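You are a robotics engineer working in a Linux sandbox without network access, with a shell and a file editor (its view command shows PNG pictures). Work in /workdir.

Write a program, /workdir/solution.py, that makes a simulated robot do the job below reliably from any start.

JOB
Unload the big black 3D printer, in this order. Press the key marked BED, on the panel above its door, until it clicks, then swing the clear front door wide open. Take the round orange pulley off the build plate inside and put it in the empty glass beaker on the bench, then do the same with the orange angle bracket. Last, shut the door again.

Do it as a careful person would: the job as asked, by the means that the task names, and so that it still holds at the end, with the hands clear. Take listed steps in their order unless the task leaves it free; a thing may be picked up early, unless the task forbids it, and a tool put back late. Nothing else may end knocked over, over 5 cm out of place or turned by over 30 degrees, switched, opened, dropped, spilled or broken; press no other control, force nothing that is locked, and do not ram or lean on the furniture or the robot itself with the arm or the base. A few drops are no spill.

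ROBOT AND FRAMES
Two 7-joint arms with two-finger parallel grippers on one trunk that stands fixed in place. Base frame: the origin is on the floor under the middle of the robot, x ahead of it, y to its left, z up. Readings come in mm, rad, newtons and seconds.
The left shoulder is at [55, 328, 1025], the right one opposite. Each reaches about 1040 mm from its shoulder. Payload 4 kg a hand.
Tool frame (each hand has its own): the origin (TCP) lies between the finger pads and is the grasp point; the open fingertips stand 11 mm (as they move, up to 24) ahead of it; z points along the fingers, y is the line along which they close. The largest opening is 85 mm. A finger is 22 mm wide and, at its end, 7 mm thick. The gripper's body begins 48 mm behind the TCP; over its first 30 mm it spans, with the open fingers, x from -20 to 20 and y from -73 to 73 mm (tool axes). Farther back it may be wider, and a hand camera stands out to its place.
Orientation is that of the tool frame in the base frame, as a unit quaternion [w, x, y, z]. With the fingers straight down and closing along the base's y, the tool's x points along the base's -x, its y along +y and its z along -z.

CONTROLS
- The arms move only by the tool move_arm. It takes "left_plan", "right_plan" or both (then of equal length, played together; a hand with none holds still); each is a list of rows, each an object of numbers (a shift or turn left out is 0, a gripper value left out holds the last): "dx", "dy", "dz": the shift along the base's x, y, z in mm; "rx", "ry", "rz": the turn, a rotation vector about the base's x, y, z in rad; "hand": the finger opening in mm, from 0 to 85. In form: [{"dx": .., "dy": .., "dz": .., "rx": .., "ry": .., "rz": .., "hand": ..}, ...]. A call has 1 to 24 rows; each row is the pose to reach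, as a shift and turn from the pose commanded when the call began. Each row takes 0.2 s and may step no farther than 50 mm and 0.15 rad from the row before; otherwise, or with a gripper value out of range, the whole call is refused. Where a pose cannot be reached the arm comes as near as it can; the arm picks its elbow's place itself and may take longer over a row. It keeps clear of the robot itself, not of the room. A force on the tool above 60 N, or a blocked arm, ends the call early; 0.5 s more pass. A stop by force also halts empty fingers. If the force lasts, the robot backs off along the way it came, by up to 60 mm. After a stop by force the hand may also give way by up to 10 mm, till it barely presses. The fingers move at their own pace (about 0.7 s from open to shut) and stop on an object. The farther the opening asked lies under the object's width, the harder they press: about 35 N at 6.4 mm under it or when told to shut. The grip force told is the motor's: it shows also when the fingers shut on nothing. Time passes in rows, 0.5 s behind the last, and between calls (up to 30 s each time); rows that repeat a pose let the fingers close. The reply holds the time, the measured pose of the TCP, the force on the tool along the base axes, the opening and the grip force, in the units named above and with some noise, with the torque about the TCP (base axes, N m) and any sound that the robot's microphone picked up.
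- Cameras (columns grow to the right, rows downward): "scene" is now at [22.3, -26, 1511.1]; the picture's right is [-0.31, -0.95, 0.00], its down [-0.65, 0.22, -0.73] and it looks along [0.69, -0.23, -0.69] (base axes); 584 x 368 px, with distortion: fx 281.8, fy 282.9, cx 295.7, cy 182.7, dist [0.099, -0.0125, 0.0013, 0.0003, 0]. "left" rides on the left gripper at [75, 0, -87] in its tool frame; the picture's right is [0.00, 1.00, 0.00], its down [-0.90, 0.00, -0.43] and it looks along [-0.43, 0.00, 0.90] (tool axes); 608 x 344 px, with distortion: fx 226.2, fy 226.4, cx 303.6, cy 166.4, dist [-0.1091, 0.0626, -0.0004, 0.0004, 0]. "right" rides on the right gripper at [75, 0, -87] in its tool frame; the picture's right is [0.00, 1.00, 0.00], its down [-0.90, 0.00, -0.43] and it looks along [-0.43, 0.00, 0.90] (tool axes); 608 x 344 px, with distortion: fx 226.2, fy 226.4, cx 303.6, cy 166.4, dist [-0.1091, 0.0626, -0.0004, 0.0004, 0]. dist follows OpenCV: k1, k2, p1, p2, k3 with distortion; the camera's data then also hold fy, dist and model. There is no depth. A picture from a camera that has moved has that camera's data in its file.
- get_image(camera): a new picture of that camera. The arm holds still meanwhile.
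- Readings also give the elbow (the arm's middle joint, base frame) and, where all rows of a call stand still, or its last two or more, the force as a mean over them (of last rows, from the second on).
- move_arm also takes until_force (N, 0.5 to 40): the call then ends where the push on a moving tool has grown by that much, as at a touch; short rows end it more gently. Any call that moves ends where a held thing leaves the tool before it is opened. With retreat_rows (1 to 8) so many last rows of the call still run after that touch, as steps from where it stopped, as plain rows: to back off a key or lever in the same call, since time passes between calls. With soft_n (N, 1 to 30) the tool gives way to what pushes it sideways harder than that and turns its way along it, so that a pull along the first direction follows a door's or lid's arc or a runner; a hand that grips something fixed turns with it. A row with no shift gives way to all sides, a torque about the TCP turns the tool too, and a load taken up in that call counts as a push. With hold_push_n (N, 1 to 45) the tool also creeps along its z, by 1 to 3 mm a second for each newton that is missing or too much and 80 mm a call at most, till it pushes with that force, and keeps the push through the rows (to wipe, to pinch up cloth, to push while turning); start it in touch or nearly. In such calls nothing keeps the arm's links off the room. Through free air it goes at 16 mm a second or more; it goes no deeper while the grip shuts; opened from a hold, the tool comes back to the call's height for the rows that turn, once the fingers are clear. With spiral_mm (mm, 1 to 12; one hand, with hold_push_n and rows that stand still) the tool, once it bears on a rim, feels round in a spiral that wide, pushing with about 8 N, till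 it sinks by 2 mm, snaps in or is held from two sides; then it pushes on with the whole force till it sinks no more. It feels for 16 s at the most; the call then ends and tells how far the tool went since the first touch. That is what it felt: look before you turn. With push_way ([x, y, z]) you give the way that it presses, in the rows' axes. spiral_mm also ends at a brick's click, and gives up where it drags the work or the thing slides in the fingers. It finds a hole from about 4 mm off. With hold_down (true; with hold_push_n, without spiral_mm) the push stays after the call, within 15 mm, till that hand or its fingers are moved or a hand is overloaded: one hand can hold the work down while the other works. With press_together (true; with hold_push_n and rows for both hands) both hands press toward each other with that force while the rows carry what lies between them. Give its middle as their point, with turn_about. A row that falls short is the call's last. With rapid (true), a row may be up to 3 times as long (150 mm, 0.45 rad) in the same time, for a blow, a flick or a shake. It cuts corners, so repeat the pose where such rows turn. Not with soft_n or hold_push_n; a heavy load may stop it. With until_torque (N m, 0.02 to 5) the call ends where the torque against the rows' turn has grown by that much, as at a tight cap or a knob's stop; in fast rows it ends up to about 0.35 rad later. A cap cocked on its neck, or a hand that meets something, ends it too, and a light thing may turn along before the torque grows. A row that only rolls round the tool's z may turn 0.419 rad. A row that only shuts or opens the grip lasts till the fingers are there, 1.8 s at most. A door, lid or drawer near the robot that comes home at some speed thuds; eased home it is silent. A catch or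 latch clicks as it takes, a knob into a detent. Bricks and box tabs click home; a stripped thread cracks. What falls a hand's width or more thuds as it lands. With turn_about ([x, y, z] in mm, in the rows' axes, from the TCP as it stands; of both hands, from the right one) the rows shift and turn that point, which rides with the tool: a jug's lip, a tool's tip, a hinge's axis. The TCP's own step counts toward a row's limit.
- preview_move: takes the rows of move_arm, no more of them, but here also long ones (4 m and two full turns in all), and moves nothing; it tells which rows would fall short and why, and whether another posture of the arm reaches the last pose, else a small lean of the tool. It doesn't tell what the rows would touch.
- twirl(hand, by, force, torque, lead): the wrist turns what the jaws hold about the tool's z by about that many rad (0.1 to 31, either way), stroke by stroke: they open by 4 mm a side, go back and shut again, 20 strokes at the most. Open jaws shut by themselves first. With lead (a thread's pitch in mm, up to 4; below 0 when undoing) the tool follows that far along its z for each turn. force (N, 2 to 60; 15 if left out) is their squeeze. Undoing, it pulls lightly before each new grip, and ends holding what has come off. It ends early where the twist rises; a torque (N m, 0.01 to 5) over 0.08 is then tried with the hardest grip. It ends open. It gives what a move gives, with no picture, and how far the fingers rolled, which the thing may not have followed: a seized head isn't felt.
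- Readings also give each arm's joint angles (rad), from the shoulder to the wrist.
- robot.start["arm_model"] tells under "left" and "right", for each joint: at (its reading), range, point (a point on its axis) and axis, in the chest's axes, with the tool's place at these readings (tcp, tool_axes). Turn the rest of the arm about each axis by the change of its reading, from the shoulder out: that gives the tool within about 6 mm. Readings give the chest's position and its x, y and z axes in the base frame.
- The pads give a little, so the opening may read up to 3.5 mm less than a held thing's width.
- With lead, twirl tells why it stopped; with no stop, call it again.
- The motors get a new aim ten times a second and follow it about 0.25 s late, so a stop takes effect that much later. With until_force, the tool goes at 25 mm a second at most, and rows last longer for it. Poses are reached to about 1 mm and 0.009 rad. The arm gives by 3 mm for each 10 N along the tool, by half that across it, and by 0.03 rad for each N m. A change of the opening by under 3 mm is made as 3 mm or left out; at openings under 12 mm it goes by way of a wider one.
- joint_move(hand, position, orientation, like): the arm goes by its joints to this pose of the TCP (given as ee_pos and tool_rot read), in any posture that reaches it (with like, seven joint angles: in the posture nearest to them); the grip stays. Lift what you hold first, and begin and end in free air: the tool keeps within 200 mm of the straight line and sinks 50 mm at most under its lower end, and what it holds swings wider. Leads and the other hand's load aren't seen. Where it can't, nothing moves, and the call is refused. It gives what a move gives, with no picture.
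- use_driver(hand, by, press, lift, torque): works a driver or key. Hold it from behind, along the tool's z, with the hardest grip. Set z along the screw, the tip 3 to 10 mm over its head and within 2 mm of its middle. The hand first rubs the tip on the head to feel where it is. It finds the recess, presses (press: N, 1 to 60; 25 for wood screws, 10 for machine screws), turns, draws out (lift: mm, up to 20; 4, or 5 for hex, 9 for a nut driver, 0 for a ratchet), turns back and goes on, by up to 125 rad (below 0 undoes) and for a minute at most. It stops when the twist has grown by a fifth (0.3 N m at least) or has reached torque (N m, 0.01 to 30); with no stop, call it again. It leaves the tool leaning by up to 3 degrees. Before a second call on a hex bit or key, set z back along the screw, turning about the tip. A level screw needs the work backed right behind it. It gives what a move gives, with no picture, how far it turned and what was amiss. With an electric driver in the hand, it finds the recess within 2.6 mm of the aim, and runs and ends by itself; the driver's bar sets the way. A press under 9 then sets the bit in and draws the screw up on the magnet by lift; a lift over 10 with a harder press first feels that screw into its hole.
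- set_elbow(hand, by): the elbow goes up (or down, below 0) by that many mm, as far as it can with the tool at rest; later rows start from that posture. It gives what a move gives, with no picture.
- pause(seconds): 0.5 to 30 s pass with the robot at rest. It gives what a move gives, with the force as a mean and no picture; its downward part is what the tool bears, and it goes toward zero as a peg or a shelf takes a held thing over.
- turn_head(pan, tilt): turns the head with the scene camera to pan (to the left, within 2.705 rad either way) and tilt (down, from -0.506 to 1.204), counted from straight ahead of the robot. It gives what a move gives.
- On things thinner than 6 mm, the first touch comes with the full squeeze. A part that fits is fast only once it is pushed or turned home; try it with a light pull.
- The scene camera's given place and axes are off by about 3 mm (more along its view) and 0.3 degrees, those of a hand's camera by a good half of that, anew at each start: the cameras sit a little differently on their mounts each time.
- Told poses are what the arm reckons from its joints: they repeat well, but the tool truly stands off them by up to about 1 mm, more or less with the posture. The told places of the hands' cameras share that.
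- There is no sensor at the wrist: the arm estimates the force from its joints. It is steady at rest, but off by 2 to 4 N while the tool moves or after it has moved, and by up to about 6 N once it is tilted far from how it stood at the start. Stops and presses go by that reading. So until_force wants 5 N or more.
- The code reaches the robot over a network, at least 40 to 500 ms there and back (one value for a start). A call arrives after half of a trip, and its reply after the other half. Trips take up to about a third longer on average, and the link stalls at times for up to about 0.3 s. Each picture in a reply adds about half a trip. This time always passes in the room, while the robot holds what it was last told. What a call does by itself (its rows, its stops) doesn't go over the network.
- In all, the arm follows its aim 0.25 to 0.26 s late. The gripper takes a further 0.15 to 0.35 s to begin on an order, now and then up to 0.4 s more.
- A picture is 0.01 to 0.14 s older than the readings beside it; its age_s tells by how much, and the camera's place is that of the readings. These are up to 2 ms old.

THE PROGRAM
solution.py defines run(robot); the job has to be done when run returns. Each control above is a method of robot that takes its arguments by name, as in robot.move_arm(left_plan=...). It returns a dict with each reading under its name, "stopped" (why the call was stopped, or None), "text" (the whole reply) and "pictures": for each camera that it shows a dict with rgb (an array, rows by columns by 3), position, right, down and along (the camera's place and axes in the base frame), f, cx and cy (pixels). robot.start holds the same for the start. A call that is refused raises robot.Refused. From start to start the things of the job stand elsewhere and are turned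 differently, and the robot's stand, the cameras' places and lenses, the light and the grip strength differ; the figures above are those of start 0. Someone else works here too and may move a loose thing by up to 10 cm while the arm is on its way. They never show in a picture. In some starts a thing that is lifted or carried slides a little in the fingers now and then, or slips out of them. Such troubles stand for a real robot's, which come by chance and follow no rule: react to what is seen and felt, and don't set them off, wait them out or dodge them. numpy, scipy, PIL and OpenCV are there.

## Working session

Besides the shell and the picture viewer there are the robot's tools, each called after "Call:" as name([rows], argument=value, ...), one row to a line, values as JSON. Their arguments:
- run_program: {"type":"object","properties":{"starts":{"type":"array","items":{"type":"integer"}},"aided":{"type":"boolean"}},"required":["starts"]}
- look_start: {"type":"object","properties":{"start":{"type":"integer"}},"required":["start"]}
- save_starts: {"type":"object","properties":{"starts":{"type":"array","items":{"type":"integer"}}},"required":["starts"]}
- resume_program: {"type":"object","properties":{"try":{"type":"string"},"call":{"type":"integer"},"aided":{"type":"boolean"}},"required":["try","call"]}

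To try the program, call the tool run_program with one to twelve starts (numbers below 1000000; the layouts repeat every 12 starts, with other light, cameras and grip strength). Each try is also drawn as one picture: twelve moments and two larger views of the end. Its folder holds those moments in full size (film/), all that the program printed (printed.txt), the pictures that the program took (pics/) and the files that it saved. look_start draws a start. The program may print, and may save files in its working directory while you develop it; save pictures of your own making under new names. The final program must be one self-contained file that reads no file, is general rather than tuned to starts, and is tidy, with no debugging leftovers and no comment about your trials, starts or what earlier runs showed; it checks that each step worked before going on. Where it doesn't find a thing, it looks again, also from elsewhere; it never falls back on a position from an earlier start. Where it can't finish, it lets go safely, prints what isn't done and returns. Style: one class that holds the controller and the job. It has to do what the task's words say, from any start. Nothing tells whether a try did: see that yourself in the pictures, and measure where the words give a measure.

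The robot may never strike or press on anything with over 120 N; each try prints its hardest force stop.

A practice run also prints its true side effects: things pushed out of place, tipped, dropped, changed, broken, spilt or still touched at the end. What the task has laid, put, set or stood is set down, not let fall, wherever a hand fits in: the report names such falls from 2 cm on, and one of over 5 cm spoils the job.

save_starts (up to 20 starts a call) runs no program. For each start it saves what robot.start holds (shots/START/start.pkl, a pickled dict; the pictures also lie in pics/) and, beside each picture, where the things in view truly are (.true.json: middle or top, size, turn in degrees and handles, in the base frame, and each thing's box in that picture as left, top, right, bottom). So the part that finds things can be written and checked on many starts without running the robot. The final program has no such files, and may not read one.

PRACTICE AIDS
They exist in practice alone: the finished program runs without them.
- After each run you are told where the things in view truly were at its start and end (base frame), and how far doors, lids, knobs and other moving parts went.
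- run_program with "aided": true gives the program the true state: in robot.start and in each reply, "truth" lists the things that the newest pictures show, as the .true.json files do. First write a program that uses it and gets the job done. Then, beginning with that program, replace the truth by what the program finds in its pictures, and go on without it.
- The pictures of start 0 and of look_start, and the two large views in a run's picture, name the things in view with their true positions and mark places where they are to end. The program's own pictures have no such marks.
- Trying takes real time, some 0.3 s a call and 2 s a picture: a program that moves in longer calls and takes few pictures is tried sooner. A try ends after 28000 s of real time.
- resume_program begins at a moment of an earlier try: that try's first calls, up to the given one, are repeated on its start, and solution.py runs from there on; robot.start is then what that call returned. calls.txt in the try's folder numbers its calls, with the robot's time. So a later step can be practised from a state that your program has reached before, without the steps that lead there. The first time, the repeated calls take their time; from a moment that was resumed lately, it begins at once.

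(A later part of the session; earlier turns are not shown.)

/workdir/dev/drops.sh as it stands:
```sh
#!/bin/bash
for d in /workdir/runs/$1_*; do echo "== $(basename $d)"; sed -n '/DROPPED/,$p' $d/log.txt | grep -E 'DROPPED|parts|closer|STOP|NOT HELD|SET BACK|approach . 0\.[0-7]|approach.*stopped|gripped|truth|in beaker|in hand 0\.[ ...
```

Call:
run_program(starts=[132,133,134,135,138,139,141,142,143,145], aided=true)

```text
start 132: the program ran to its end; ended at 426 s after 249 calls; force stops 0; side effects: none; picture: runs/050_start132/film.png
truly, at the start (base frame, mm): printer bed key middle [529.0, -367.0, 1213.0], slid to -0.0 (shut 0.0, open 2.0); printer door middle [535.0, -395.0, 1013.0], turned to 0.0 degrees (shut 0.0, open 115.0); printed pulley middle [670.0, -350.0, 924.0], turned -90.0 degrees; lab beaker middle [633.0, -57.0, 857.0], turned 9.0 degrees; printed bracket middle [670.0, -440.0, 931.0], turned -90.0 degrees; printer heat key middle [529.0, -344.0, 1213.0], slid to -0.0 (shut 0.0, open 2.0); printer model key middle [529.0, -321.0, 1213.0], slid to -0.0 (shut 0.0, open 2.0); lamp pouch middle [556.0, 448.0, 823.0], turned -48.0 degrees; fan pouch middle [620.0, 329.0, 836.0], turned -60.0 degrees; dial pouch middle [620.0, 310.0, 822.0], turned -52.0 degrees; beeper pouch middle [616.0, 403.0, 822.0], turned -30.0 degrees; build plate middle [719.0, -394.0, 918.0], turned -90.0 degrees; light sensor pouch middle [599.0, 530.0, 822.0], turned -119.0 degrees; push switch pouch middle [662.0, 448.0, 824.0], turned -34.0 degrees; display hand middle [663.0, 82.0, 983.0], turned -90.0 degrees
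truly, at the end (base frame, mm): printer bed key middle [529.0, -367.0, 1213.0], slid to -0.0 (shut 0.0, open 2.0); printer door middle [535.0, -395.0, 1013.0], turned to -0.0 degrees (shut 0.0, open 115.0); lab beaker middle [633.0, -57.0, 857.0], turned 9.0 degrees; printed bracket middle [636.0, -59.0, 851.0], turned -143.0 degrees
truly, parts that move: printer bed key slides from 0 (shut) to 2 (open) mm: -0 at the start, -0 to 2 on the way, -0 at the end; printer door turns from 0 (shut) to 115 (open) degrees: 0 at the start, 0 to 110.2 on the way, -0 at the end; printer heat key slides from 0 (shut) to 2 (open) mm: -0 at the start, -0 to -0 on the way, -0 at the end; printer model key slides from 0 (shut) to 2 (open) mm: -0 at the start, -0 to -0 on the way, -0 at the end; printer lid turns from 0 (shut) to 100 (open) degrees: -0 at the start, -0 to -0 on the way, -0 at the end; printer gantry slides from -80 (shut) to 120 (open) mm: 120 at the start, 120 to 120 on the way, 120 at the end; printer start key slides from 0 (shut) to 2 (open) mm: -0 at the start, -0 to -0 on the way, -0 at the end; printer stop key slides from 0 (shut) to 2 (open) mm: -0 at the start, -0 to -0 on the way, -0 at the end

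start 133: the program ran to its end; ended at 549 s after 292 calls; force stops 0; side effects: none; picture: runs/050_start133/film.png
truly, at the start (base frame, mm): printer bed key middle [729.0, -17.0, 1213.0], slid to -0.0 (shut 0.0, open 2.0); printer door middle [735.0, -45.0, 1013.0], turned to 0.0 degrees (shut 0.0, open 115.0); printed pulley middle [870.0, 0.0, 924.0], turned -90.0 degrees; lab beaker middle [845.0, 284.0, 857.0], turned -85.0 degrees; printed bracket middle [870.0, -90.0, 931.0], turned -90.0 degrees; laminated sign middle [747.0, -560.0, 1144.0], turned -90.0 degrees; printer stop key middle [729.0, -79.0, 1213.0], slid to -0.0 (shut 0.0, open 2.0)
truly, at the end (base frame, mm): printer bed key middle [729.0, -17.0, 1213.0], slid to -0.0 (shut 0.0, open 2.0); printer door middle [735.0, -45.0, 1013.0], turned to -0.0 degrees (shut 0.0, open 115.0); lab beaker middle [844.0, 284.0, 857.0], turned -85.0 degrees; printed bracket middle [844.0, 280.0, 851.0], turned -148.0 degrees
truly, parts that move: printer bed key slides from 0 (shut) to 2 (open) mm: -0 at the start, -0 to 1.6 on the way, -0 at the end; printer door turns from 0 (shut) to 115 (open) degrees: 0 at the start, 0 to 110.5 on the way, -0 at the end; printer stop key slides from 0 (shut) to 2 (open) mm: -0 at the start, -0 to -0 on the way, -0 at the end; printer model key slides from 0 (shut) to 2 (open) mm: -0 at the start, -0 to -0 on the way, -0 at the end; printer heat key slides from 0 (shut) to 2 (open) mm: -0 at the start, -0 to -0 on the way, -0 at the end; printer start key slides from 0 (shut) to 2 (open) mm: -0 at the start, -0 to -0 on the way, -0 at the end; printer lid turns from 0 (shut) to 100 (open) degrees: -0 at the start, -0 to -0 on the way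, -0 at the end; printer gantry slides from -80 (shut) to 120 (open) mm: 120 at the start, 120 to 120 on the way, 120 at the end

start 134: the program ran to its end; ended at 749 s after 346 calls; force stops 0; side effects: none; picture: runs/050_start134/film.png
truly, at the start (base frame, mm): printer bed key middle [679.0, -67.0, 1213.0], slid to -0.0 (shut 0.0, open 2.0); printer door middle [685.0, -95.0, 1013.0], turned to 0.0 degrees (shut 0.0, open 115.0); printed pulley middle [820.0, -50.0, 924.0], turned -90.0 degrees; lab beaker middle [779.0, 232.0, 857.0], turned -92.0 degrees; printed bracket middle [820.0, -140.0, 931.0], turned -90.0 degrees; printer stop key middle [679.0, -129.0, 1213.0], slid to -0.0 (shut 0.0, open 2.0); printer start key middle [679.0, -105.0, 1213.0], slid to -0.0 (shut 0.0, open 2.0); laminated sign middle [697.0, -610.0, 1144.0], turned -90.0 degrees; printer heat key middle [679.0, -44.0, 1213.0], slid to -0.0 (shut 0.0, open 2.0); printer model key middle [679.0, -21.0, 1213.0], slid to -0.0 (shut 0.0, open 2.0)
truly, at the end (base frame, mm): printer bed key middle [679.0, -67.0, 1213.0], slid to -0.0 (shut 0.0, open 2.0); printer door middle [685.0, -95.0, 1013.0], turned to -0.0 degrees (shut 0.0, open 115.0); lab beaker middle [779.0, 232.0, 857.0], turned -92.0 degrees; printed bracket middle [779.0, 230.0, 851.0], turned -169.0 degrees
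truly, parts that move: printer bed key slides from 0 (shut) to 2 (open) mm: -0 at the start, -0 to 1.7 on the way, -0 at the end; printer door turns from 0 (shut) to 115 (open) degrees: 0 at the start, 0 to 110.2 on the way, -0 at the end; printer stop key slides from 0 (shut) to 2 (open) mm: -0 at the start, -0 to -0 on the way, -0 at the end; printer start key slides from 0 (shut) to 2 (open) mm: -0 at the start, -0 to -0 on the way, -0 at the end; printer heat key slides from 0 (shut) to 2 (open) mm: -0 at the start, -0 to -0 on the way, -0 at the end; printer model key slides from 0 (shut) to 2 (open) mm: -0 at the start, -0 to -0 on the way, -0 at the end; printer lid turns from 0 (shut) to 100 (open) degrees: -0 at the start, -0 to -0 on the way, -0 at the end; printer gantry slides from -80 (shut) to 120 (open) mm: 120 at the start, 120 to 120 on the way, 120 at the end

start 135: the program ran to its end; ended at 501 s after 274 calls; force stops 0; side effects: none; picture: runs/050_start135/film.png
truly, at the start (base frame, mm): printer bed key middle [629.0, -17.0, 1213.0], slid to -0.0 (shut 0.0, open 2.0); printer door middle [635.0, -45.0, 1013.0], turned to 0.0 degrees (shut 0.0, open 115.0); printed pulley middle [770.0, 0.0, 924.0], turned -90.0 degrees; lab beaker middle [752.0, 300.0, 857.0], turned -171.0 degrees; printed bracket middle [770.0, -90.0, 931.0], turned -90.0 degrees; laminated sign middle [647.0, -560.0, 1144.0], turned -90.0 degrees; printer stop key middle [629.0, -79.0, 1213.0], slid to -0.0 (shut 0.0, open 2.0); printer start key middle [629.0, -55.0, 1213.0], slid to -0.0 (shut 0.0, open 2.0); card linkage middle [673.0, -529.0, 1271.0], turned -90.0 degrees; printer model key middle [629.0, 29.0, 1213.0], slid to -0.0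 (shut 0.0, open 2.0); printer heat key middle [629.0, 6.0, 1213.0], slid to -0.0 (shut 0.0, open 2.0); display hand lead middle [670.0, 340.0, 805.0]
truly, at the end (base frame, mm): printer bed key middle [629.0, -17.0, 1213.0], slid to -0.0 (shut 0.0, open 2.0); printer door middle [635.0, -45.0, 1013.0], turned to -0.0 degrees (shut 0.0, open 115.0); lab beaker middle [752.0, 300.0, 857.0], turned -171.0 degrees; printed bracket middle [748.0, 300.0, 851.0], turned -140.0 degrees
truly, parts that move: printer bed key slides from 0 (shut) to 2 (open) mm: -0 at the start, -0 to 1.6 on the way, -0 at the end; printer door turns from 0 (shut) to 115 (open) degrees: 0 at the start, 0 to 110.1 on the way, -0 at the end; printer stop key slides from 0 (shut) to 2 (open) mm: -0 at the start, -0 to -0 on the way, -0 at the end; printer start key slides from 0 (shut) to 2 (open) mm: -0 at the start, -0 to -0 on the way, -0 at the end; printer model key slides from 0 (shut) to 2 (open) mm: -0 at the start, -0 to -0 on the way, -0 at the end; printer heat key slides from 0 (shut) to 2 (open) mm: -0 at the start, -0 to -0 on the way, -0 at the end; printer lid turns from 0 (shut) to 100 (open) degrees: -0 at the start, -0 to -0 on the way, -0 at the end; printer gantry slides from -80 (shut) to 120 (open) mm: 120 at the start, 120 to 120 on the way, 120 at the end

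start 138: the program ran to its end; ended at 356 s after 183 calls; force stops 0; side effects: old pulley on the floor; picture: runs/050_start138/film.png
truly, at the start (base frame, mm): printer bed key middle [633.0, 44.0, 1213.0], slid to -0.0 (shut 0.0, open 2.0); printer door middle [658.0, 28.0, 1013.0], turned to 0.0 degrees (shut 0.0, open 115.0); printed pulley middle [721.0, 156.0, 924.0], turned -45.0 degrees; lab beaker middle [497.0, 333.0, 857.0], turned 34.0 degrees; printed bracket middle [785.0, 92.0, 931.0], turned -45.0 degrees; display hand middle [411.0, 456.0, 983.0], turned -45.0 degrees; display hand lead middle [410.0, 326.0, 805.0]; printer model key middle [601.0, 76.0, 1213.0], slid to -0.0 (shut 0.0, open 2.0); tied lead hank middle [544.0, 453.0, 824.0], turned 15.0 degrees; printer heat key middle [617.0, 60.0, 1213.0], slid to -0.0 (shut 0.0, open 2.0); light string reel middle [332.0, 576.0, 831.0], turned -45.0 degrees; dial pouch middle [219.0, 586.0, 822.0], turned -7.0 degrees; fan pouch middle [206.0, 600.0, 836.0], turned -15.0 degrees; printer start key middle [660.0, 17.0, 1213.0], slid to -0.0 (shut 0.0, open 2.0); tied lead hank middle [553.0, 588.0, 824.0], turned -45.0 degrees
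truly, at the end (base frame, mm): printer bed key middle [633.0, 44.0, 1213.0], slid to -0.0 (shut 0.0, open 2.0); printer door middle [352.0, 76.0, 1013.0], turned to 110.3 degrees (shut 0.0, open 115.0); lab beaker middle [497.0, 333.0, 857.0], turned 34.0 degrees; printed bracket middle [785.0, 92.0, 931.0], turned -45.0 degrees; printer model key middle [601.0, 76.0, 1213.0], slid to -0.0 (shut 0.0, open 2.0); display hand middle [411.0, 456.0, 983.0], turned -45.0 degrees; printer heat key middle [617.0, 60.0, 1213.0], slid to -0.0 (shut 0.0, open 2.0); display hand lead middle [410.0, 326.0, 805.0]; lamp pouch middle [76.0, 639.0, 823.0], turned -3.0 degrees; beeper pouch middle [151.0, 650.0, 822.0], turned 15.0 degrees; light sensor pouch middle [49.0, 728.0, 822.0], turned -74.0 degrees; push switch pouch middle [152.0, 714.0, 824.0], turned 11.0 degrees; fan pouch middle [206.0, 600.0, 836.0], turned -15.0 degrees; printer start key middle [660.0, 17.0, 1213.0], slid to -0.0 (shut 0.0, open 2.0); motor pack box middle [170.0, 872.0, 880.0], turned -6.0 degrees; dial pouch middle [219.0, 586.0, 822.0], turned -7.0 degrees
truly, parts that move: printer bed key slides from 0 (shut) to 2 (open) mm: -0 at the start, -0 to 2 on the way, -0 at the end; printer door turns from 0 (shut) to 115 (open) degrees: 0 at the start, 0 to 110.3 on the way, 110.3 at the end; printer model key slides from 0 (shut) to 2 (open) mm: -0 at the start, -0 to -0 on the way, -0 at the end; printer heat key slides from 0 (shut) to 2 (open) mm: -0 at the start, -0 to -0 on the way, -0 at the end; printer start key slides from 0 (shut) to 2 (open) mm: -0 at the start, -0 to -0 on the way, -0 at the end; printer stop key slides from 0 (shut) to 2 (open) mm: -0 at the start, -0 to -0 on the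 way, -0 at the end; printer lid turns from 0 (shut) to 100 (open) degrees: -0 at the start, -0 to -0 on the way, -0 at the end; printer gantry slides from -80 (shut) to 120 (open) mm: 120 at the start, 120 to 120 on the way, 120 at the end
Stopped, since the pulley is not to be seen. Not done: put the pulley in the beaker, put the bracket in the beaker, shut the door, draw the arms back.

start 139: the program ran to its end; ended at 613 s after 340 calls; force stops 0; side effects: none; picture: runs/050_start139/film.png
truly, at the start (base frame, mm): printer bed key middle [579.0, -67.0, 1213.0], slid to -0.0 (shut 0.0, open 2.0); printer door middle [585.0, -95.0, 1013.0], turned to 0.0 degrees (shut 0.0, open 115.0); printed pulley middle [720.0, -50.0, 924.0], turned -90.0 degrees; lab beaker middle [674.0, 233.0, 857.0], turned 82.0 degrees; printed bracket middle [720.0, -140.0, 931.0], turned -90.0 degrees; printer stop key middle [579.0, -129.0, 1213.0], slid to -0.0 (shut 0.0, open 2.0); printer start key middle [579.0, -105.0, 1213.0], slid to -0.0 (shut 0.0, open 2.0); laminated sign middle [597.0, -610.0, 1144.0], turned -90.0 degrees; printer heat key middle [579.0, -44.0, 1213.0], slid to -0.0 (shut 0.0, open 2.0); card linkage middle [623.0, -579.0, 1271.0], turned -90.0 degrees; printer model key middle [579.0, -21.0, 1213.0], slid to -0.0 (shut 0.0, open 2.0); display hand middle [713.0, 382.0, 983.0], turned -90.0 degrees; display hand lead middle [620.0, 290.0, 805.0]; front linkage arm middle [621.0, -667.0, 1269.0], turned to -0.0 degrees (shut -90.0, open 90.0)
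truly, at the end (base frame, mm): printer bed key middle [579.0, -67.0, 1213.0], slid to -0.0 (shut 0.0, open 2.0); printer door middle [585.0, -95.0, 1013.0], turned to -0.0 degrees (shut 0.0, open 115.0); printed pulley middle [677.0, 229.0, 836.0], turned -52.0 degrees; lab beaker middle [674.0, 233.0, 857.0], turned 83.0 degrees; printed bracket middle [676.0, 236.0, 908.0], turned 172.0 degrees
truly, parts that move: printer bed key slides from 0 (shut) to 2 (open) mm: -0 at the start, -0 to 1.6 on the way, -0 at the end; printer door turns from 0 (shut) to 115 (open) degrees: 0 at the start, 0 to 110.2 on the way, -0 at the end; printer stop key slides from 0 (shut) to 2 (open) mm: -0 at the start, -0 to -0 on the way, -0 at the end; printer start key slides from 0 (shut) to 2 (open) mm: -0 at the start, -0 to -0 on the way, -0 at the end; printer heat key slides from 0 (shut) to 2 (open) mm: -0 at the start, -0 to -0 on the way, -0 at the end; printer model key slides from 0 (shut) to 2 (open) mm: -0 at the start, -0 to -0 on the way, -0 at the end; front linkage arm turns from -90 (shut) to 90 (open) degrees: -0 at the start, -0 to -0 on the way, -0 at the end; rear linkage arm turns from -90 (shut) to 90 (open) degrees: 0 at the start, 0 to 0 on the way, 0 at the end

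start 141: the program ran to its end; ended at 402 s after 233 calls; force stops 0; side effects: old bracket on the floor; picture: runs/050_start141/film.png
truly, at the start (base frame, mm): printer bed key middle [598.0, 150.0, 1213.0], slid to -0.0 (shut 0.0, open 2.0); printer door middle [623.0, 134.0, 1013.0], turned to 0.0 degrees (shut 0.0, open 115.0); printed pulley middle [686.0, 262.0, 924.0], turned -45.0 degrees; lab beaker middle [465.0, 457.0, 857.0], turned -39.0 degrees; printed bracket middle [750.0, 198.0, 931.0], turned -45.0 degrees; printer model key middle [566.0, 182.0, 1213.0], slid to -0.0 (shut 0.0, open 2.0); printer heat key middle [582.0, 166.0, 1213.0], slid to -0.0 (shut 0.0, open 2.0); display hand middle [375.0, 562.0, 983.0], turned -45.0 degrees; display hand lead middle [375.0, 432.0, 805.0]; printer start key middle [625.0, 123.0, 1213.0], slid to -0.0 (shut 0.0, open 2.0); printer stop key middle [642.0, 106.0, 1213.0], slid to -0.0 (shut 0.0, open 2.0); tied lead hank middle [509.0, 559.0, 824.0], turned 15.0 degrees; build plate middle [751.0, 265.0, 918.0], turned -45.0 degrees
truly, at the end (base frame, mm): printer bed key middle [598.0, 150.0, 1213.0], slid to -0.0 (shut 0.0, open 2.0); printer door middle [318.0, 181.0, 1013.0], turned to 110.0 degrees (shut 0.0, open 115.0); printed pulley middle [468.0, 457.0, 824.0], turned -59.0 degrees; lab beaker middle [463.0, 457.0, 857.0], turned -40.0 degrees; display hand middle [375.0, 562.0, 983.0], turned -45.0 degrees; printer model key middle [566.0, 182.0, 1213.0], slid to -0.0 (shut 0.0, open 2.0); display hand lead middle [375.0, 432.0, 805.0]; printer heat key middle [582.0, 166.0, 1213.0], slid to -0.0 (shut 0.0, open 2.0); tied lead hank middle [509.0, 559.0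, 824.0], turned 15.0 degrees; printer start key middle [625.0, 123.0, 1213.0], slid to -0.0 (shut 0.0, open 2.0); printer stop key middle [642.0, 106.0, 1213.0], slid to -0.0 (shut 0.0, open 2.0); build plate middle [749.0, 264.0, 918.0], turned -45.0 degrees; light string reel middle [297.0, 682.0, 831.0], turned -45.0 degrees; black usb cable middle [305.0, 469.0, 679.0]; three-d printer middle [811.0, 319.0, 1060.0], turned -45.0 degrees; tied lead hank middle [518.0, 694.0, 824.0], turned -45.0 degrees
truly, parts that move: printer bed key slides from 0 (shut) to 2 (open) mm: -0 at the start, -0 to 2 on the way, -0 at the end; printer door turns from 0 (shut) to 115 (open) degrees: 0 at the start, 0 to 110 on the way, 110 at the end; printer model key slides from 0 (shut) to 2 (open) mm: -0 at the start, -0 to -0 on the way, -0 at the end; printer heat key slides from 0 (shut) to 2 (open) mm: -0 at the start, -0 to -0 on the way, -0 at the end; printer start key slides from 0 (shut) to 2 (open) mm: -0 at the start, -0 to -0 on the way, -0 at the end; printer stop key slides from 0 (shut) to 2 (open) mm: -0 at the start, -0 to -0 on the way, -0 at the end; printer lid turns from 0 (shut) to 100 (open) degrees: -0 at the start, -0 to -0 on the way, -0 at the end; printer gantry slides from -80 (shut) to 120 (open) mm: 120 at the start, 120 to 120 on the way, 120 at the end
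Stopped, since the bracket is not to be seen. Not done: put the bracket in the beaker, shut the door, draw the arms back.

start 142: the program ran to its end; ended at 349 s after 192 calls; force stops 0; side effects: none; picture: runs/050_start142/film.png
truly, at the start (base frame, mm): printer bed key middle [598.0, 79.0, 1213.0], slid to -0.0 (shut 0.0, open 2.0); printer door middle [623.0, 64.0, 1013.0], turned to 0.0 degrees (shut 0.0, open 115.0); printed pulley middle [686.0, 191.0, 924.0], turned -45.0 degrees; lab beaker middle [463.0, 375.0, 857.0], turned 81.0 degrees; printed bracket middle [750.0, 127.0, 931.0], turned -45.0 degrees; display hand middle [375.0, 492.0, 983.0], turned -45.0 degrees; printer model key middle [566.0, 112.0, 1213.0], slid to -0.0 (shut 0.0, open 2.0); display hand lead middle [375.0, 361.0, 805.0]; display hand light button middle [422.0, 453.0, 827.0], slid to -0.0 (shut 0.0, open 2.0); printer heat key middle [582.0, 95.0, 1213.0], slid to -0.0 (shut 0.0, open 2.0); tied lead hank middle [509.0, 488.0, 824.0], turned 15.0 degrees; printer start key middle [625.0, 52.0, 1213.0], slid to -0.0 (shut 0.0, open 2.0); printer stop key middle [642.0, 35.0, 1213.0], slid to -0.0 (shut 0.0, open 2.0); light string reel middle [297.0, 611.0, 831.0], turned -45.0 degrees; tied lead hank middle [518.0, 624.0, 824.0], turned -45.0 degrees
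truly, at the end (base frame, mm): printer door middle [317.0, 111.0, 1013.0], turned to 110.3 degrees (shut 0.0, open 115.0); printed pulley middle [461.0, 385.0, 836.0], turned 43.0 degrees; lab beaker middle [463.0, 375.0, 857.0], turned 81.0 degrees; display hand middle [375.0, 492.0, 983.0], turned -45.0 degrees; display hand lead middle [375.0, 361.0, 805.0]; display hand light button middle [422.0, 453.0, 827.0], slid to -0.0 (shut 0.0, open 2.0); lamp pouch middle [41.0, 675.0, 823.0], turned -3.0 degrees; light sensor pouch middle [14.0, 763.0, 822.0], turned -74.0 degrees; tied lead hank middle [509.0, 488.0, 824.0], turned 15.0 degrees; beeper pouch middle [116.0, 685.0, 822.0], turned 15.0 degrees; printer stop key middle [642.0, 35.0, 1213.0], slid to -0.0 (shut 0.0, open 2.0); push switch pouch middle [116.0, 750.0, 824.0], turned 11.0 degrees; fan pouch middle [171.0, 636.0, 836.0], turned -15.0 degrees; dial pouch middle [184.0, 622.0, 822.0], turned -7.0 degrees; build plate middle [751.0, 194.0, 918.0], turned -45.0 degrees; motor pack box middle [134.0, 907.0, 880.0], turned -6.0 degrees
truly, parts that move: printer bed key slides from 0 (shut) to 2 (open) mm: -0 at the start, -0 to 1.7 on the way, -0 at the end; printer door turns from 0 (shut) to 115 (open) degrees: 0 at the start, 0 to 110.4 on the way, 110.3 at the end; printer model key slides from 0 (shut) to 2 (open) mm: -0 at the start, -0 to -0 on the way, -0 at the end; display hand light button slides from 0 (shut) to 2 (open) mm: -0 at the start, -0 to -0 on the way, -0 at the end; printer heat key slides from 0 (shut) to 2 (open) mm: -0 at the start, -0 to -0 on the way, -0 at the end; printer start key slides from 0 (shut) to 2 (open) mm: -0 at the start, -0 to -0 on the way, -0 at the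 end; printer stop key slides from 0 (shut) to 2 (open) mm: -0 at the start, -0 to -0 on the way, -0 at the end; printer lid turns from 0 (shut) to 100 (open) degrees: -0 at the start, -0 to -0 on the way, -0 at the end
Stopped, since the pulley is not to be seen. Not done: put the pulley in the beaker, put the bracket in the beaker, shut the door, draw the arms back.

start 143: the program ran to its end; ended at 352 s after 192 calls; force stops 0; side effects: old pulley on the floor; picture: runs/050_start143/film.png
truly, at the start (base frame, mm): printer bed key middle [527.0, 150.0, 1213.0], slid to -0.0 (shut 0.0, open 2.0); printer door middle [552.0, 134.0, 1013.0], turned to 0.0 degrees (shut 0.0, open 115.0); printed pulley middle [615.0, 262.0, 924.0], turned -45.0 degrees; lab beaker middle [400.0, 445.0, 857.0], turned 62.0 degrees; printed bracket middle [679.0, 198.0, 931.0], turned -45.0 degrees; display hand middle [305.0, 562.0, 983.0], turned -45.0 degrees; printer model key middle [495.0, 182.0, 1213.0], slid to -0.0 (shut 0.0, open 2.0); printer heat key middle [511.0, 166.0, 1213.0], slid to -0.0 (shut 0.0, open 2.0); display hand lead middle [304.0, 432.0, 805.0]; tied lead hank middle [438.0, 559.0, 824.0], turned 15.0 degrees; printer start key middle [554.0, 123.0, 1213.0], slid to -0.0 (shut 0.0, open 2.0); light string reel middle [226.0, 682.0, 831.0], turned -45.0 degrees; printer stop key middle [571.0, 106.0, 1213.0], slid to -0.0 (shut 0.0, open 2.0); tied lead hank middle [447.0, 694.0, 824.0], turned -45.0 degrees; build plate middle [681.0, 265.0, 918.0], turned -45.0 degrees; three-d printer middle [741.0, 319.0, 1060.0], turned -45.0 degrees
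truly, at the end (base frame, mm): printer bed key middle [527.0, 150.0, 1213.0], slid to -0.0 (shut 0.0, open 2.0); printer door middle [246.0, 182.0, 1013.0], turned to 110.4 degrees (shut 0.0, open 115.0); lab beaker middle [400.0, 445.0, 857.0], turned 62.0 degrees; printed bracket middle [679.0, 198.0, 931.0], turned -45.0 degrees; printer model key middle [495.0, 182.0, 1213.0], slid to -0.0 (shut 0.0, open 2.0); display hand middle [305.0, 562.0, 983.0], turned -45.0 degrees; printer heat key middle [511.0, 166.0, 1213.0], slid to -0.0 (shut 0.0, open 2.0); display hand lead middle [304.0, 432.0, 805.0]; printer start key middle [554.0, 123.0, 1213.0], slid to -0.0 (shut 0.0, open 2.0); tied lead hank middle [438.0, 559.0, 824.0], turned 15.0 degrees; printer stop key middle [571.0, 106.0, 1213.0], slid to -0.0 (shut 0.0, open 2.0); build plate middle [681.0, 265.0, 918.0], turned -45.0 degrees; light string reel middle [226.0, 682.0, 831.0], turned -45.0 degrees; three-d printer middle [741.0, 319.0, 1060.0], turned -45.0 degrees; black usb cable middle [235.0, 469.0, 679.0]
truly, parts that move: printer bed key slides from 0 (shut) to 2 (open) mm: -0 at the start, -0 to 1.9 on the way, -0 at the end; printer door turns from 0 (shut) to 115 (open) degrees: 0 at the start, 0 to 110.4 on the way, 110.4 at the end; printer model key slides from 0 (shut) to 2 (open) mm: -0 at the start, -0 to -0 on the way, -0 at the end; printer heat key slides from 0 (shut) to 2 (open) mm: -0 at the start, -0 to -0 on the way, -0 at the end; printer start key slides from 0 (shut) to 2 (open) mm: -0 at the start, -0 to -0 on the way, -0 at the end; printer stop key slides from 0 (shut) to 2 (open) mm: -0 at the start, -0 to -0 on the way, -0 at the end; printer gantry slides from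 -80 (shut) to 120 (open) mm: 120 at the start, 120 to 120 on the way, 120 at the end; printer lid turns from 0 (shut) to 100 (open) degrees: -0 at the start, -0 to -0 on the way, -0 at the end
Stopped, since the pulley is not to be seen. Not done: put the pulley in the beaker, put the bracket in the beaker, shut the door, draw the arms back.

start 145: the program ran to its end; ended at 529 s after 265 calls; force stops 0; side effects: none; picture: runs/050_start145/film.png
truly, at the start (base frame, mm): printer bed key middle [729.0, -17.0, 1213.0], slid to -0.0 (shut 0.0, open 2.0); printer door middle [735.0, -45.0, 1013.0], turned to 0.0 degrees (shut 0.0, open 115.0); printed pulley middle [870.0, 0.0, 924.0], turned -90.0 degrees; lab beaker middle [845.0, 284.0, 857.0], turned -85.0 degrees; printed bracket middle [870.0, -90.0, 931.0], turned -90.0 degrees; laminated sign middle [747.0, -560.0, 1144.0], turned -90.0 degrees; printer stop key middle [729.0, -79.0, 1213.0], slid to -0.0 (shut 0.0, open 2.0)
truly, at the end (base frame, mm): printer bed key middle [729.0, -17.0, 1213.0], slid to -0.0 (shut 0.0, open 2.0); printer door middle [735.0, -45.0, 1013.0], turned to -0.0 degrees (shut 0.0, open 115.0); lab beaker middle [843.0, 283.0, 857.0], turned -85.0 degrees; printed bracket middle [841.0, 282.0, 875.0], turned -137.0 degrees
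truly, parts that move: printer bed key slides from 0 (shut) to 2 (open) mm: -0 at the start, -0 to 1.7 on the way, -0 at the end; printer door turns from 0 (shut) to 115 (open) degrees: 0 at the start, 0 to 110.1 on the way, -0 at the end; printer stop key slides from 0 (shut) to 2 (open) mm: -0 at the start, -0 to -0 on the way, -0 at the end; printer model key slides from 0 (shut) to 2 (open) mm: -0 at the start, -0 to -0 on the way, -0 at the end; printer heat key slides from 0 (shut) to 2 (open) mm: -0 at the start, -0 to -0 on the way, -0 at the end; printer start key slides from 0 (shut) to 2 (open) mm: -0 at the start, -0 to -0 on the way, -0 at the end; printer lid turns from 0 (shut) to 100 (open) degrees: -0 at the start, -0 to -0 on the way, -0 at the end; printer gantry slides from -80 (shut) to 120 (open) mm: 120 at the start, 120 to 120 on the way, 120 at the end
```

```bash
cd /workdir/dev; ./drops.sh 050 8 | cut -c1-135; grep -h sunk ../runs/050_*/log.txt | awk '{printf "%s ",$3}'
```

```text
== 050_start132
[265.0] DROPPED bracket W 0.60 right P[ 73.4 -210.3 986.4] gap 0.0
[276.5] parts bracket (170, -188, 914.0) 0.98 (([ 111.61, -236.76, 914. ]), ([0., 0., 1.]), 'err [0.4 1.4 0.5] tilt 0/0')
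[298.0] gripped right P[ 96.6 -208.9 954.7] gap 4.8
[344.1] truth {'d pulley': ([98.0, 151.0, 824.0], 0), 'b beaker': ([102.0, 150.0, 857.0], 0), ' bracket': ([105.0, 148.0, 851.0], 0)}
== 050_start133
[211.5] DROPPED pulley W 0.57 left P[ 89. -138. 969.7] gap 0.0
[222.0] parts pulley (170, -188, 914.0) 0.96 (([ 103.29, -138.52, 914. ]), ([0., 0., 1.]), 'err [ 3.8 2.7 -7. ] tilt 20/0')
[256.3] gripped left P[ 89.5 -142.8 940.2] gap 47.6
[298.4] truth {'d pulley': ([111.0, 138.0, 824.0], 0), 'b beaker': ([112.0, 141.0, 857.0], 0), ' bracket': ([138.0, -232.0, 931.0], 0)}
[312.8] parts bracket (170, -188, 914.0) 0.98 (([ 139.93, -232.09, 914. ]), ([0., 0., 1.]), 'err [2.3 0.1 0.5] tilt 0/0')
[333.0] gripped left P[ 113.9 -209.5 951.1] gap 4.8
[342.2] DROPPED bracket W 0.89 left P[ 51.6 -208.8 982.1] gap 0.0
[353.9] parts bracket (170, -188, 914.0) 0.96 (([ 60.8 , -246.61, 862. ]), ([0., 0., 1.]), 'err [ 1.1 -1.3 0.5] tilt 0/0')
== 050_start134
[319.7] DROPPED pulley W 0.99 left P[ 82.2 -124.8 967.9] gap 0.0
[333.0] parts pulley (170, -188, 914.0) 0.97 (([ 16.87, -121.18, 862. ]), ([0., 0., 1.]), 'err [ 3. 2.5 -0. ] tilt 180/0')
[371.7] gripped left P[ 10.1 -124.9 886.3] gap 42.8
[413.2] truth {'d pulley': ([98.0, 139.0, 824.0], 0), 'b beaker': ([96.0, 139.0, 857.0], 0), ' bracket': ([138.0, -232.0, 931.0], 0)}
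[432.8] parts bracket (170, -188, 914.0) 0.97 (([ 140.42, -233.45, 914. ]), ([0., 0., 1.]), 'err [ 2.3 -1. 0.5] tilt 0/0')
[454.0] gripped left P[ 114.4 -210. 953.4] gap 4.8
[464.6] DROPPED bracket W 0.61 left P[ 71.3 -210.4 984. ] gap 0.0
[478.3] parts bracket (170, -188, 914.0) 0.9 (([ 110.95, -237.65, 914. ]), ([0., 0., 1.]), 'err [ 1.9 -1.1 -4.5] tilt 24/0')
== 050_start135
[295.3] DROPPED bracket W 0.72 left P[ 63.6 -211.6 982.2] gap 0.0
[306.8] parts bracket (170, -188, 914.0) 0.88 (([ 90.4 , -239.29, 914. ]), ([0., 0., 1.]), 'err [ 3.8 -0.5 -6.5] tilt 16/0')
[316.7] closer 2 0.85 (([ 91.19, -237.51, 914. ]), ([0., 0., 1.]), 'err [ 4.6 1.3 -6.5] tilt 16/0')
[332.1] approach 1 0.77 [2.76 0.87] 0.4 None err [ 7.4 -1. -6.5] tilt 16/0
[334.7] approach 2 0.78 [ 3.77 -2.46] -4.3 None err [ 4.2 -0.4 -7.5] tilt 16/0
[337.9] gripped left P[ 85.7 -210.9 951.1] gap 5.2
[377.2] truth {'d pulley': ([122.0, 157.0, 824.0], 0), 'b beaker': ([121.0, 157.0, 857.0], 0), ' bracket': ([117.0, 157.0, 851.0], 0)}
== 050_start138
[277.3] DROPPED pulley W 0.81 right P[ 72.3 -130.9 968.3] gap 0.0
[291.6] parts pulley (170, -188, 914.0) 0.64 (([ 123.19, -218.61, 936. ]), ([-1., 0., 0.]), 'err [956.1 477.2 914. ] tilt 90/90')
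[300.1] parts pulley (190, -188, 914.0) 0.6 (([ 145.5 , -228.95, 914. ]), ([0., 0., 1.]), 'err [972.9 475.2 902. ] tilt 90/0')
[307.6] parts pulley (40, -188, 862.0) 0.82 (([ 117.36, -220.44, 936. ]), ([-1., 0., 0.]), 'err [951.6 476.4 914. ] tilt 90/90')
[316.4] closer 2 0.64 (([ 133.05, -233.19, 936. ]), ([-1., 0., 0.]), 'err [954.4 478.9 914. ] tilt 90/90')
[334.8] parts pulley (130, 150, 810.0) 0.0 
[343.2] parts pulley (110, 260, 810.0) 0.0 
[349.9] in beaker? [] 0.0
== 050_start139
[257.9] DROPPED pulley I 1.00 left P[ 85.9 142.3 956.3] gap 0.0
[277.3] parts pulley (170, -188, 914.0) 0.64 (([ 146.52, -228.75, 914. ]), ([0., 0., 1.]), 'err [ 52.4 -363.8 88. ] tilt 90/0')
[283.3] parts pulley (190, -188, 914.0) 0.61 (([ 144.7 , -229.69, 914. ]), ([0., 0., 1.]), 'err [ 50.6 -364.7 88. ] tilt 90/0')
[289.1] parts pulley (40, -188, 862.0) 0.87 (([ 122.36, -227.7 , 936. ]), ([-1., 0., 0.]), 'err [ 38.1 -364.1 100. ] tilt 90/90')
[298.7] closer 2 0.64 (([ 133.76, -234.82, 936. ]), ([-1., 0., 0.]), 'err [ 33.7 -361.8 100. ] tilt 90/90')
[316.0] parts pulley (130, 150, 810.0) 0.98 (([104.05, 142.32, 832. ]), ([-1., 0., 0.]), 'err [ 2.1 1.1 -4. ] tilt 90/90')
[324.0] parts pulley (110, 260, 810.0) 0.98 (([ 88.12, 128.57, 832. ]), ([-1., 0., 0.]), 'err [ 1.9 -0.3 -4. ] tilt 90/90')
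[343.7] in beaker? [np.int64(723), np.int64(1008)] 0.9362422461787171
== 050_start141
[199.7] DROPPED pulley W 0.65 left P[ 85. -135.4 969.2] gap 0.0
[210.0] parts pulley (170, -188, 914.0) 0.95 (([ 97.94, -134.49, 914. ]), ([0., 0., 1.]), 'err [ 2.7 2.2 -6. ] tilt 17/0')
[244.3] gripped left P[ 87.4 -140.1 941.1] gap 46.8
[283.3] truth {'d pulley': ([123.0, 149.0, 824.0], 0), 'b beaker': ([119.0, 152.0, 857.0], 0), ' bracket': ([136.0, -232.0, 931.0], 0)}
[296.1] parts bracket (170, -188, 914.0) 0.98 (([ 139.46, -233.03, 914. ]), ([0., 0., 1.]), 'err [ 3.4 -1.5 0.5] tilt 0/0')
[313.2] gripped left P[ 112.7 -210.1 953. ] gap 4.8
[341.7] DROPPED bracket B 0.38 left P[ 82.7 156.2 989.5] gap 0.0
[355.9] parts bracket (170, -188, 914.0) 0.0 
== 050_start142
[268.7] DROPPED pulley I 1.00 right P[ 99.2 148.6 966.2] gap 0.0
[287.2] parts pulley (170, -188, 914.0) 0.58 (([ 148.8 , -230.47, 914. ]), ([0., 0., 1.]), 'err [ 32.8 -383.8 88. ] tilt 90/0')
[294.0] parts pulley (190, -188, 914.0) 0.64 (([ 136.52, -233.54, 936. ]), ([-1., 0., 0.]), 'err [ 16.8 -377.6 100. ] tilt 90/90')
[300.2] parts pulley (40, -188, 862.0) 0.8 (([ 117.12, -221.74, 936. ]), ([-1., 0., 0.]), 'err [ 8.3 -382.1 100. ] tilt 90/90')
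[309.2] closer 2 0.59 (([ 146.81, -230.36, 914. ]), ([0., 0., 1.]), 'err [ 30.8 -383.7 88. ] tilt 90/0')
[330.7] parts pulley (130, 150, 810.0) 0.89 (([118.66, 164.44, 832. ]), ([-1., 0., 0.]), 'err [ 2.7 1.1 -4. ] tilt 90/90')
[330.7] closer 0 0.89 (([118.66, 164.44, 832. ]), ([-1., 0., 0.]), 'err [ 2.7 1.1 -4. ] tilt 90/90')
[336.8] parts pulley (110, 260, 810.0) 0.97 (([117.79, 163.49, 832. ]), ([-1., 0., 0.]), 'err [ 1. 0.1 -4. ] tilt 90/90')
== 050_start143
[216.2] DROPPED pulley W 0.79 left P[ 74.2 -131.5 969.6] gap 0.0
[228.2] parts pulley (170, -188, 914.0) 0.62 (([ 124.57, -216.83, 936. ]), ([-1., 0., 0.]), 'err [ 664. -3247. 914.] tilt 90/90')
[236.2] parts pulley (190, -188, 914.0) 0.65 (([ 127.11, -213.93, 936. ]), ([-1., 0., 0.]), 'err [ 665.4 -3244.7 914. ] tilt 90/90')
[242.1] parts pulley (40, -188, 862.0) 0.78 (([ 112.88, -235.73, 936. ]), ([-1., 0., 0.]), 'err [ 655.7 -3251.8 914. ] tilt 90/90')
[279.2] closer 2 0.64 (([ 129.48, -234.03, 936. ]), ([-1., 0., 0.]), 'err [ 657.2 -3248.1 914. ] tilt 90/90')
[300.7] parts pulley (130, 150, 810.0) 0.0 
[328.3] parts pulley (110, 260, 810.0) 0.0 
[346.5] in beaker? [] 0.0
== 050_start145
[221.4] DROPPED pulley W 0.72 left P[ 79.5 -133.2 969.8] gap 0.0
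[235.0] parts pulley (170, -188, 914.0) 0.93 (([ 82.52, -92.37, 862. ]), ([0., 0., 1.]), 'err [ 7.5 4. -12. ] tilt 90/0')
[270.2] gripped left P[ 71.5 -99.8 880.8] gap 43.5
[317.0] truth {'d pulley': ([116.0, 140.0, 836.0], 90), 'b beaker': ([112.0, 141.0, 857.0], 0), ' bracket': ([139.0, -232.0, 931.0], 0)
[334.4] parts bracket (170, -188, 914.0) 0.96 (([ 140.89, -233.27, 914. ]), ([0., 0., 1.]), 'err [ 1.7 -0.9 0.5] tilt 0/0')
[354.6] gripped left P[ 113.9 -210.8 951.4] gap 4.8
[365.4] DROPPED bracket W 0.99 left P[ 44.9 -210.8 980.5] gap 0.0
[378.1] parts bracket (170, -188, 914.0) 0.83 (([ 7.11, -201.94, 862. ]), ([0., 0., 1.]), 'err [-24. -0.5 0.5] tilt 0/0')
-3.5 -3.3 -2.7 -2.2 -10.5 -3.1 -6.9 -2.4 -2.6 0.2 -5.4 -2.5 -1.4 -10.4 -1.2 -2.5 -1.2 -3.0 -10.0 -3.1 4.6 -2.2 -1.5 -7.5 -1.1 -2.9 
```

```bash
cd /workdir/dev; ls; wc -l *.py | tail -30; cat mk.sh; cat final.py | head -60
```

```text
B.txt
F.txt
P.txt
__pycache__
a_head.py
am.py
b_parts.py
b_prev.py
bak023
c_plan.py
cov.py
d_move.py
data.py
data2.py
drop.py
drop2.py
drops.sh
e1.py
e2.py
e3.py
e4.py
e5.py
e6.py
e_prev.py
e_see.py
exp1.txt
exp2.txt
f1.py
f2.py
f3.py
final.py
final_solution.py
g_job.py
g_old.py
kin0.py
kin_look.py
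lib0.py
log.txt
m.png
m1.txt
m2.txt
mk.sh
mk2.sh
mkf.sh
mkt.py
mock.py
mont.py
off.py
r1.pkl
r1.py
r2.pkl
r2.py
r3.py
r4.py
sol_023.py
sol_046.py
sol_047.py
sumup.sh
t1.py
t10.py
t11.py
t12.py
t13.py
t14.py
t15.py
t16.py
t17.py
t18.py
t19.py
t2.py
t20.py
t21.py
t22.py
t23.py
t24.py
t25.py
t26.py
t27.py
t28.py
t29.py
t3.py
t30.py
t4.py
t40.py
t41.py
t42.py
t44.py
t5.py
t50.py
t51.py
t52.py
t53.py
t54.py
t55.py
t56.py
t57.py
t58.py
t59.py
t6.py
t60.py
t61.py
t62.py
t63.py
t64.py
t7.py
t8.py
t9.py
v47
v_aided.py
vis0.py
x_dbg.py
y1.py
y2.py
y3.py
y4.py
y_door.py
z_run.py
    14 t5.py
    15 t50.py
    21 t51.py
     9 t52.py
    20 t53.py
    25 t54.py
    11 t55.py
    12 t56.py
    22 t57.py
     7 t58.py
    17 t59.py
    24 t6.py
    10 t60.py
    16 t61.py
     8 t62.py
    15 t63.py
    14 t64.py
    17 t7.py
     8 t8.py
     8 t9.py
    18 v_aided.py
    36 vis0.py
    41 x_dbg.py
     6 y1.py
    15 y2.py
    15 y3.py
    25 y4.py
    24 y_door.py
     4 z_run.py
  9357 total
#!/bin/bash
cd /workdir/dev; cat a_head.py b_parts.py c_plan.py d_move.py e_see.py g_job.py x_dbg.py z_run.py > ../solution.py
import re
parts=[''.join(l for l in open(f'/workdir/dev/{n}.py') if '#DBG' not in l).strip('\n') for n in 'a_head b_parts c_plan d_move e_see g_job z_run'.split()]
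gaps=['\n\n\n','\n\n\n','\n\n','\n\n','\n\n','\n\n\n','\n']
s=''.join(p+g for p,g in zip(parts,gaps))
s=re.sub(r'\n{4,}','\n\n\n',s)
open('/workdir/dev/final_solution.py','w').write(s)
```

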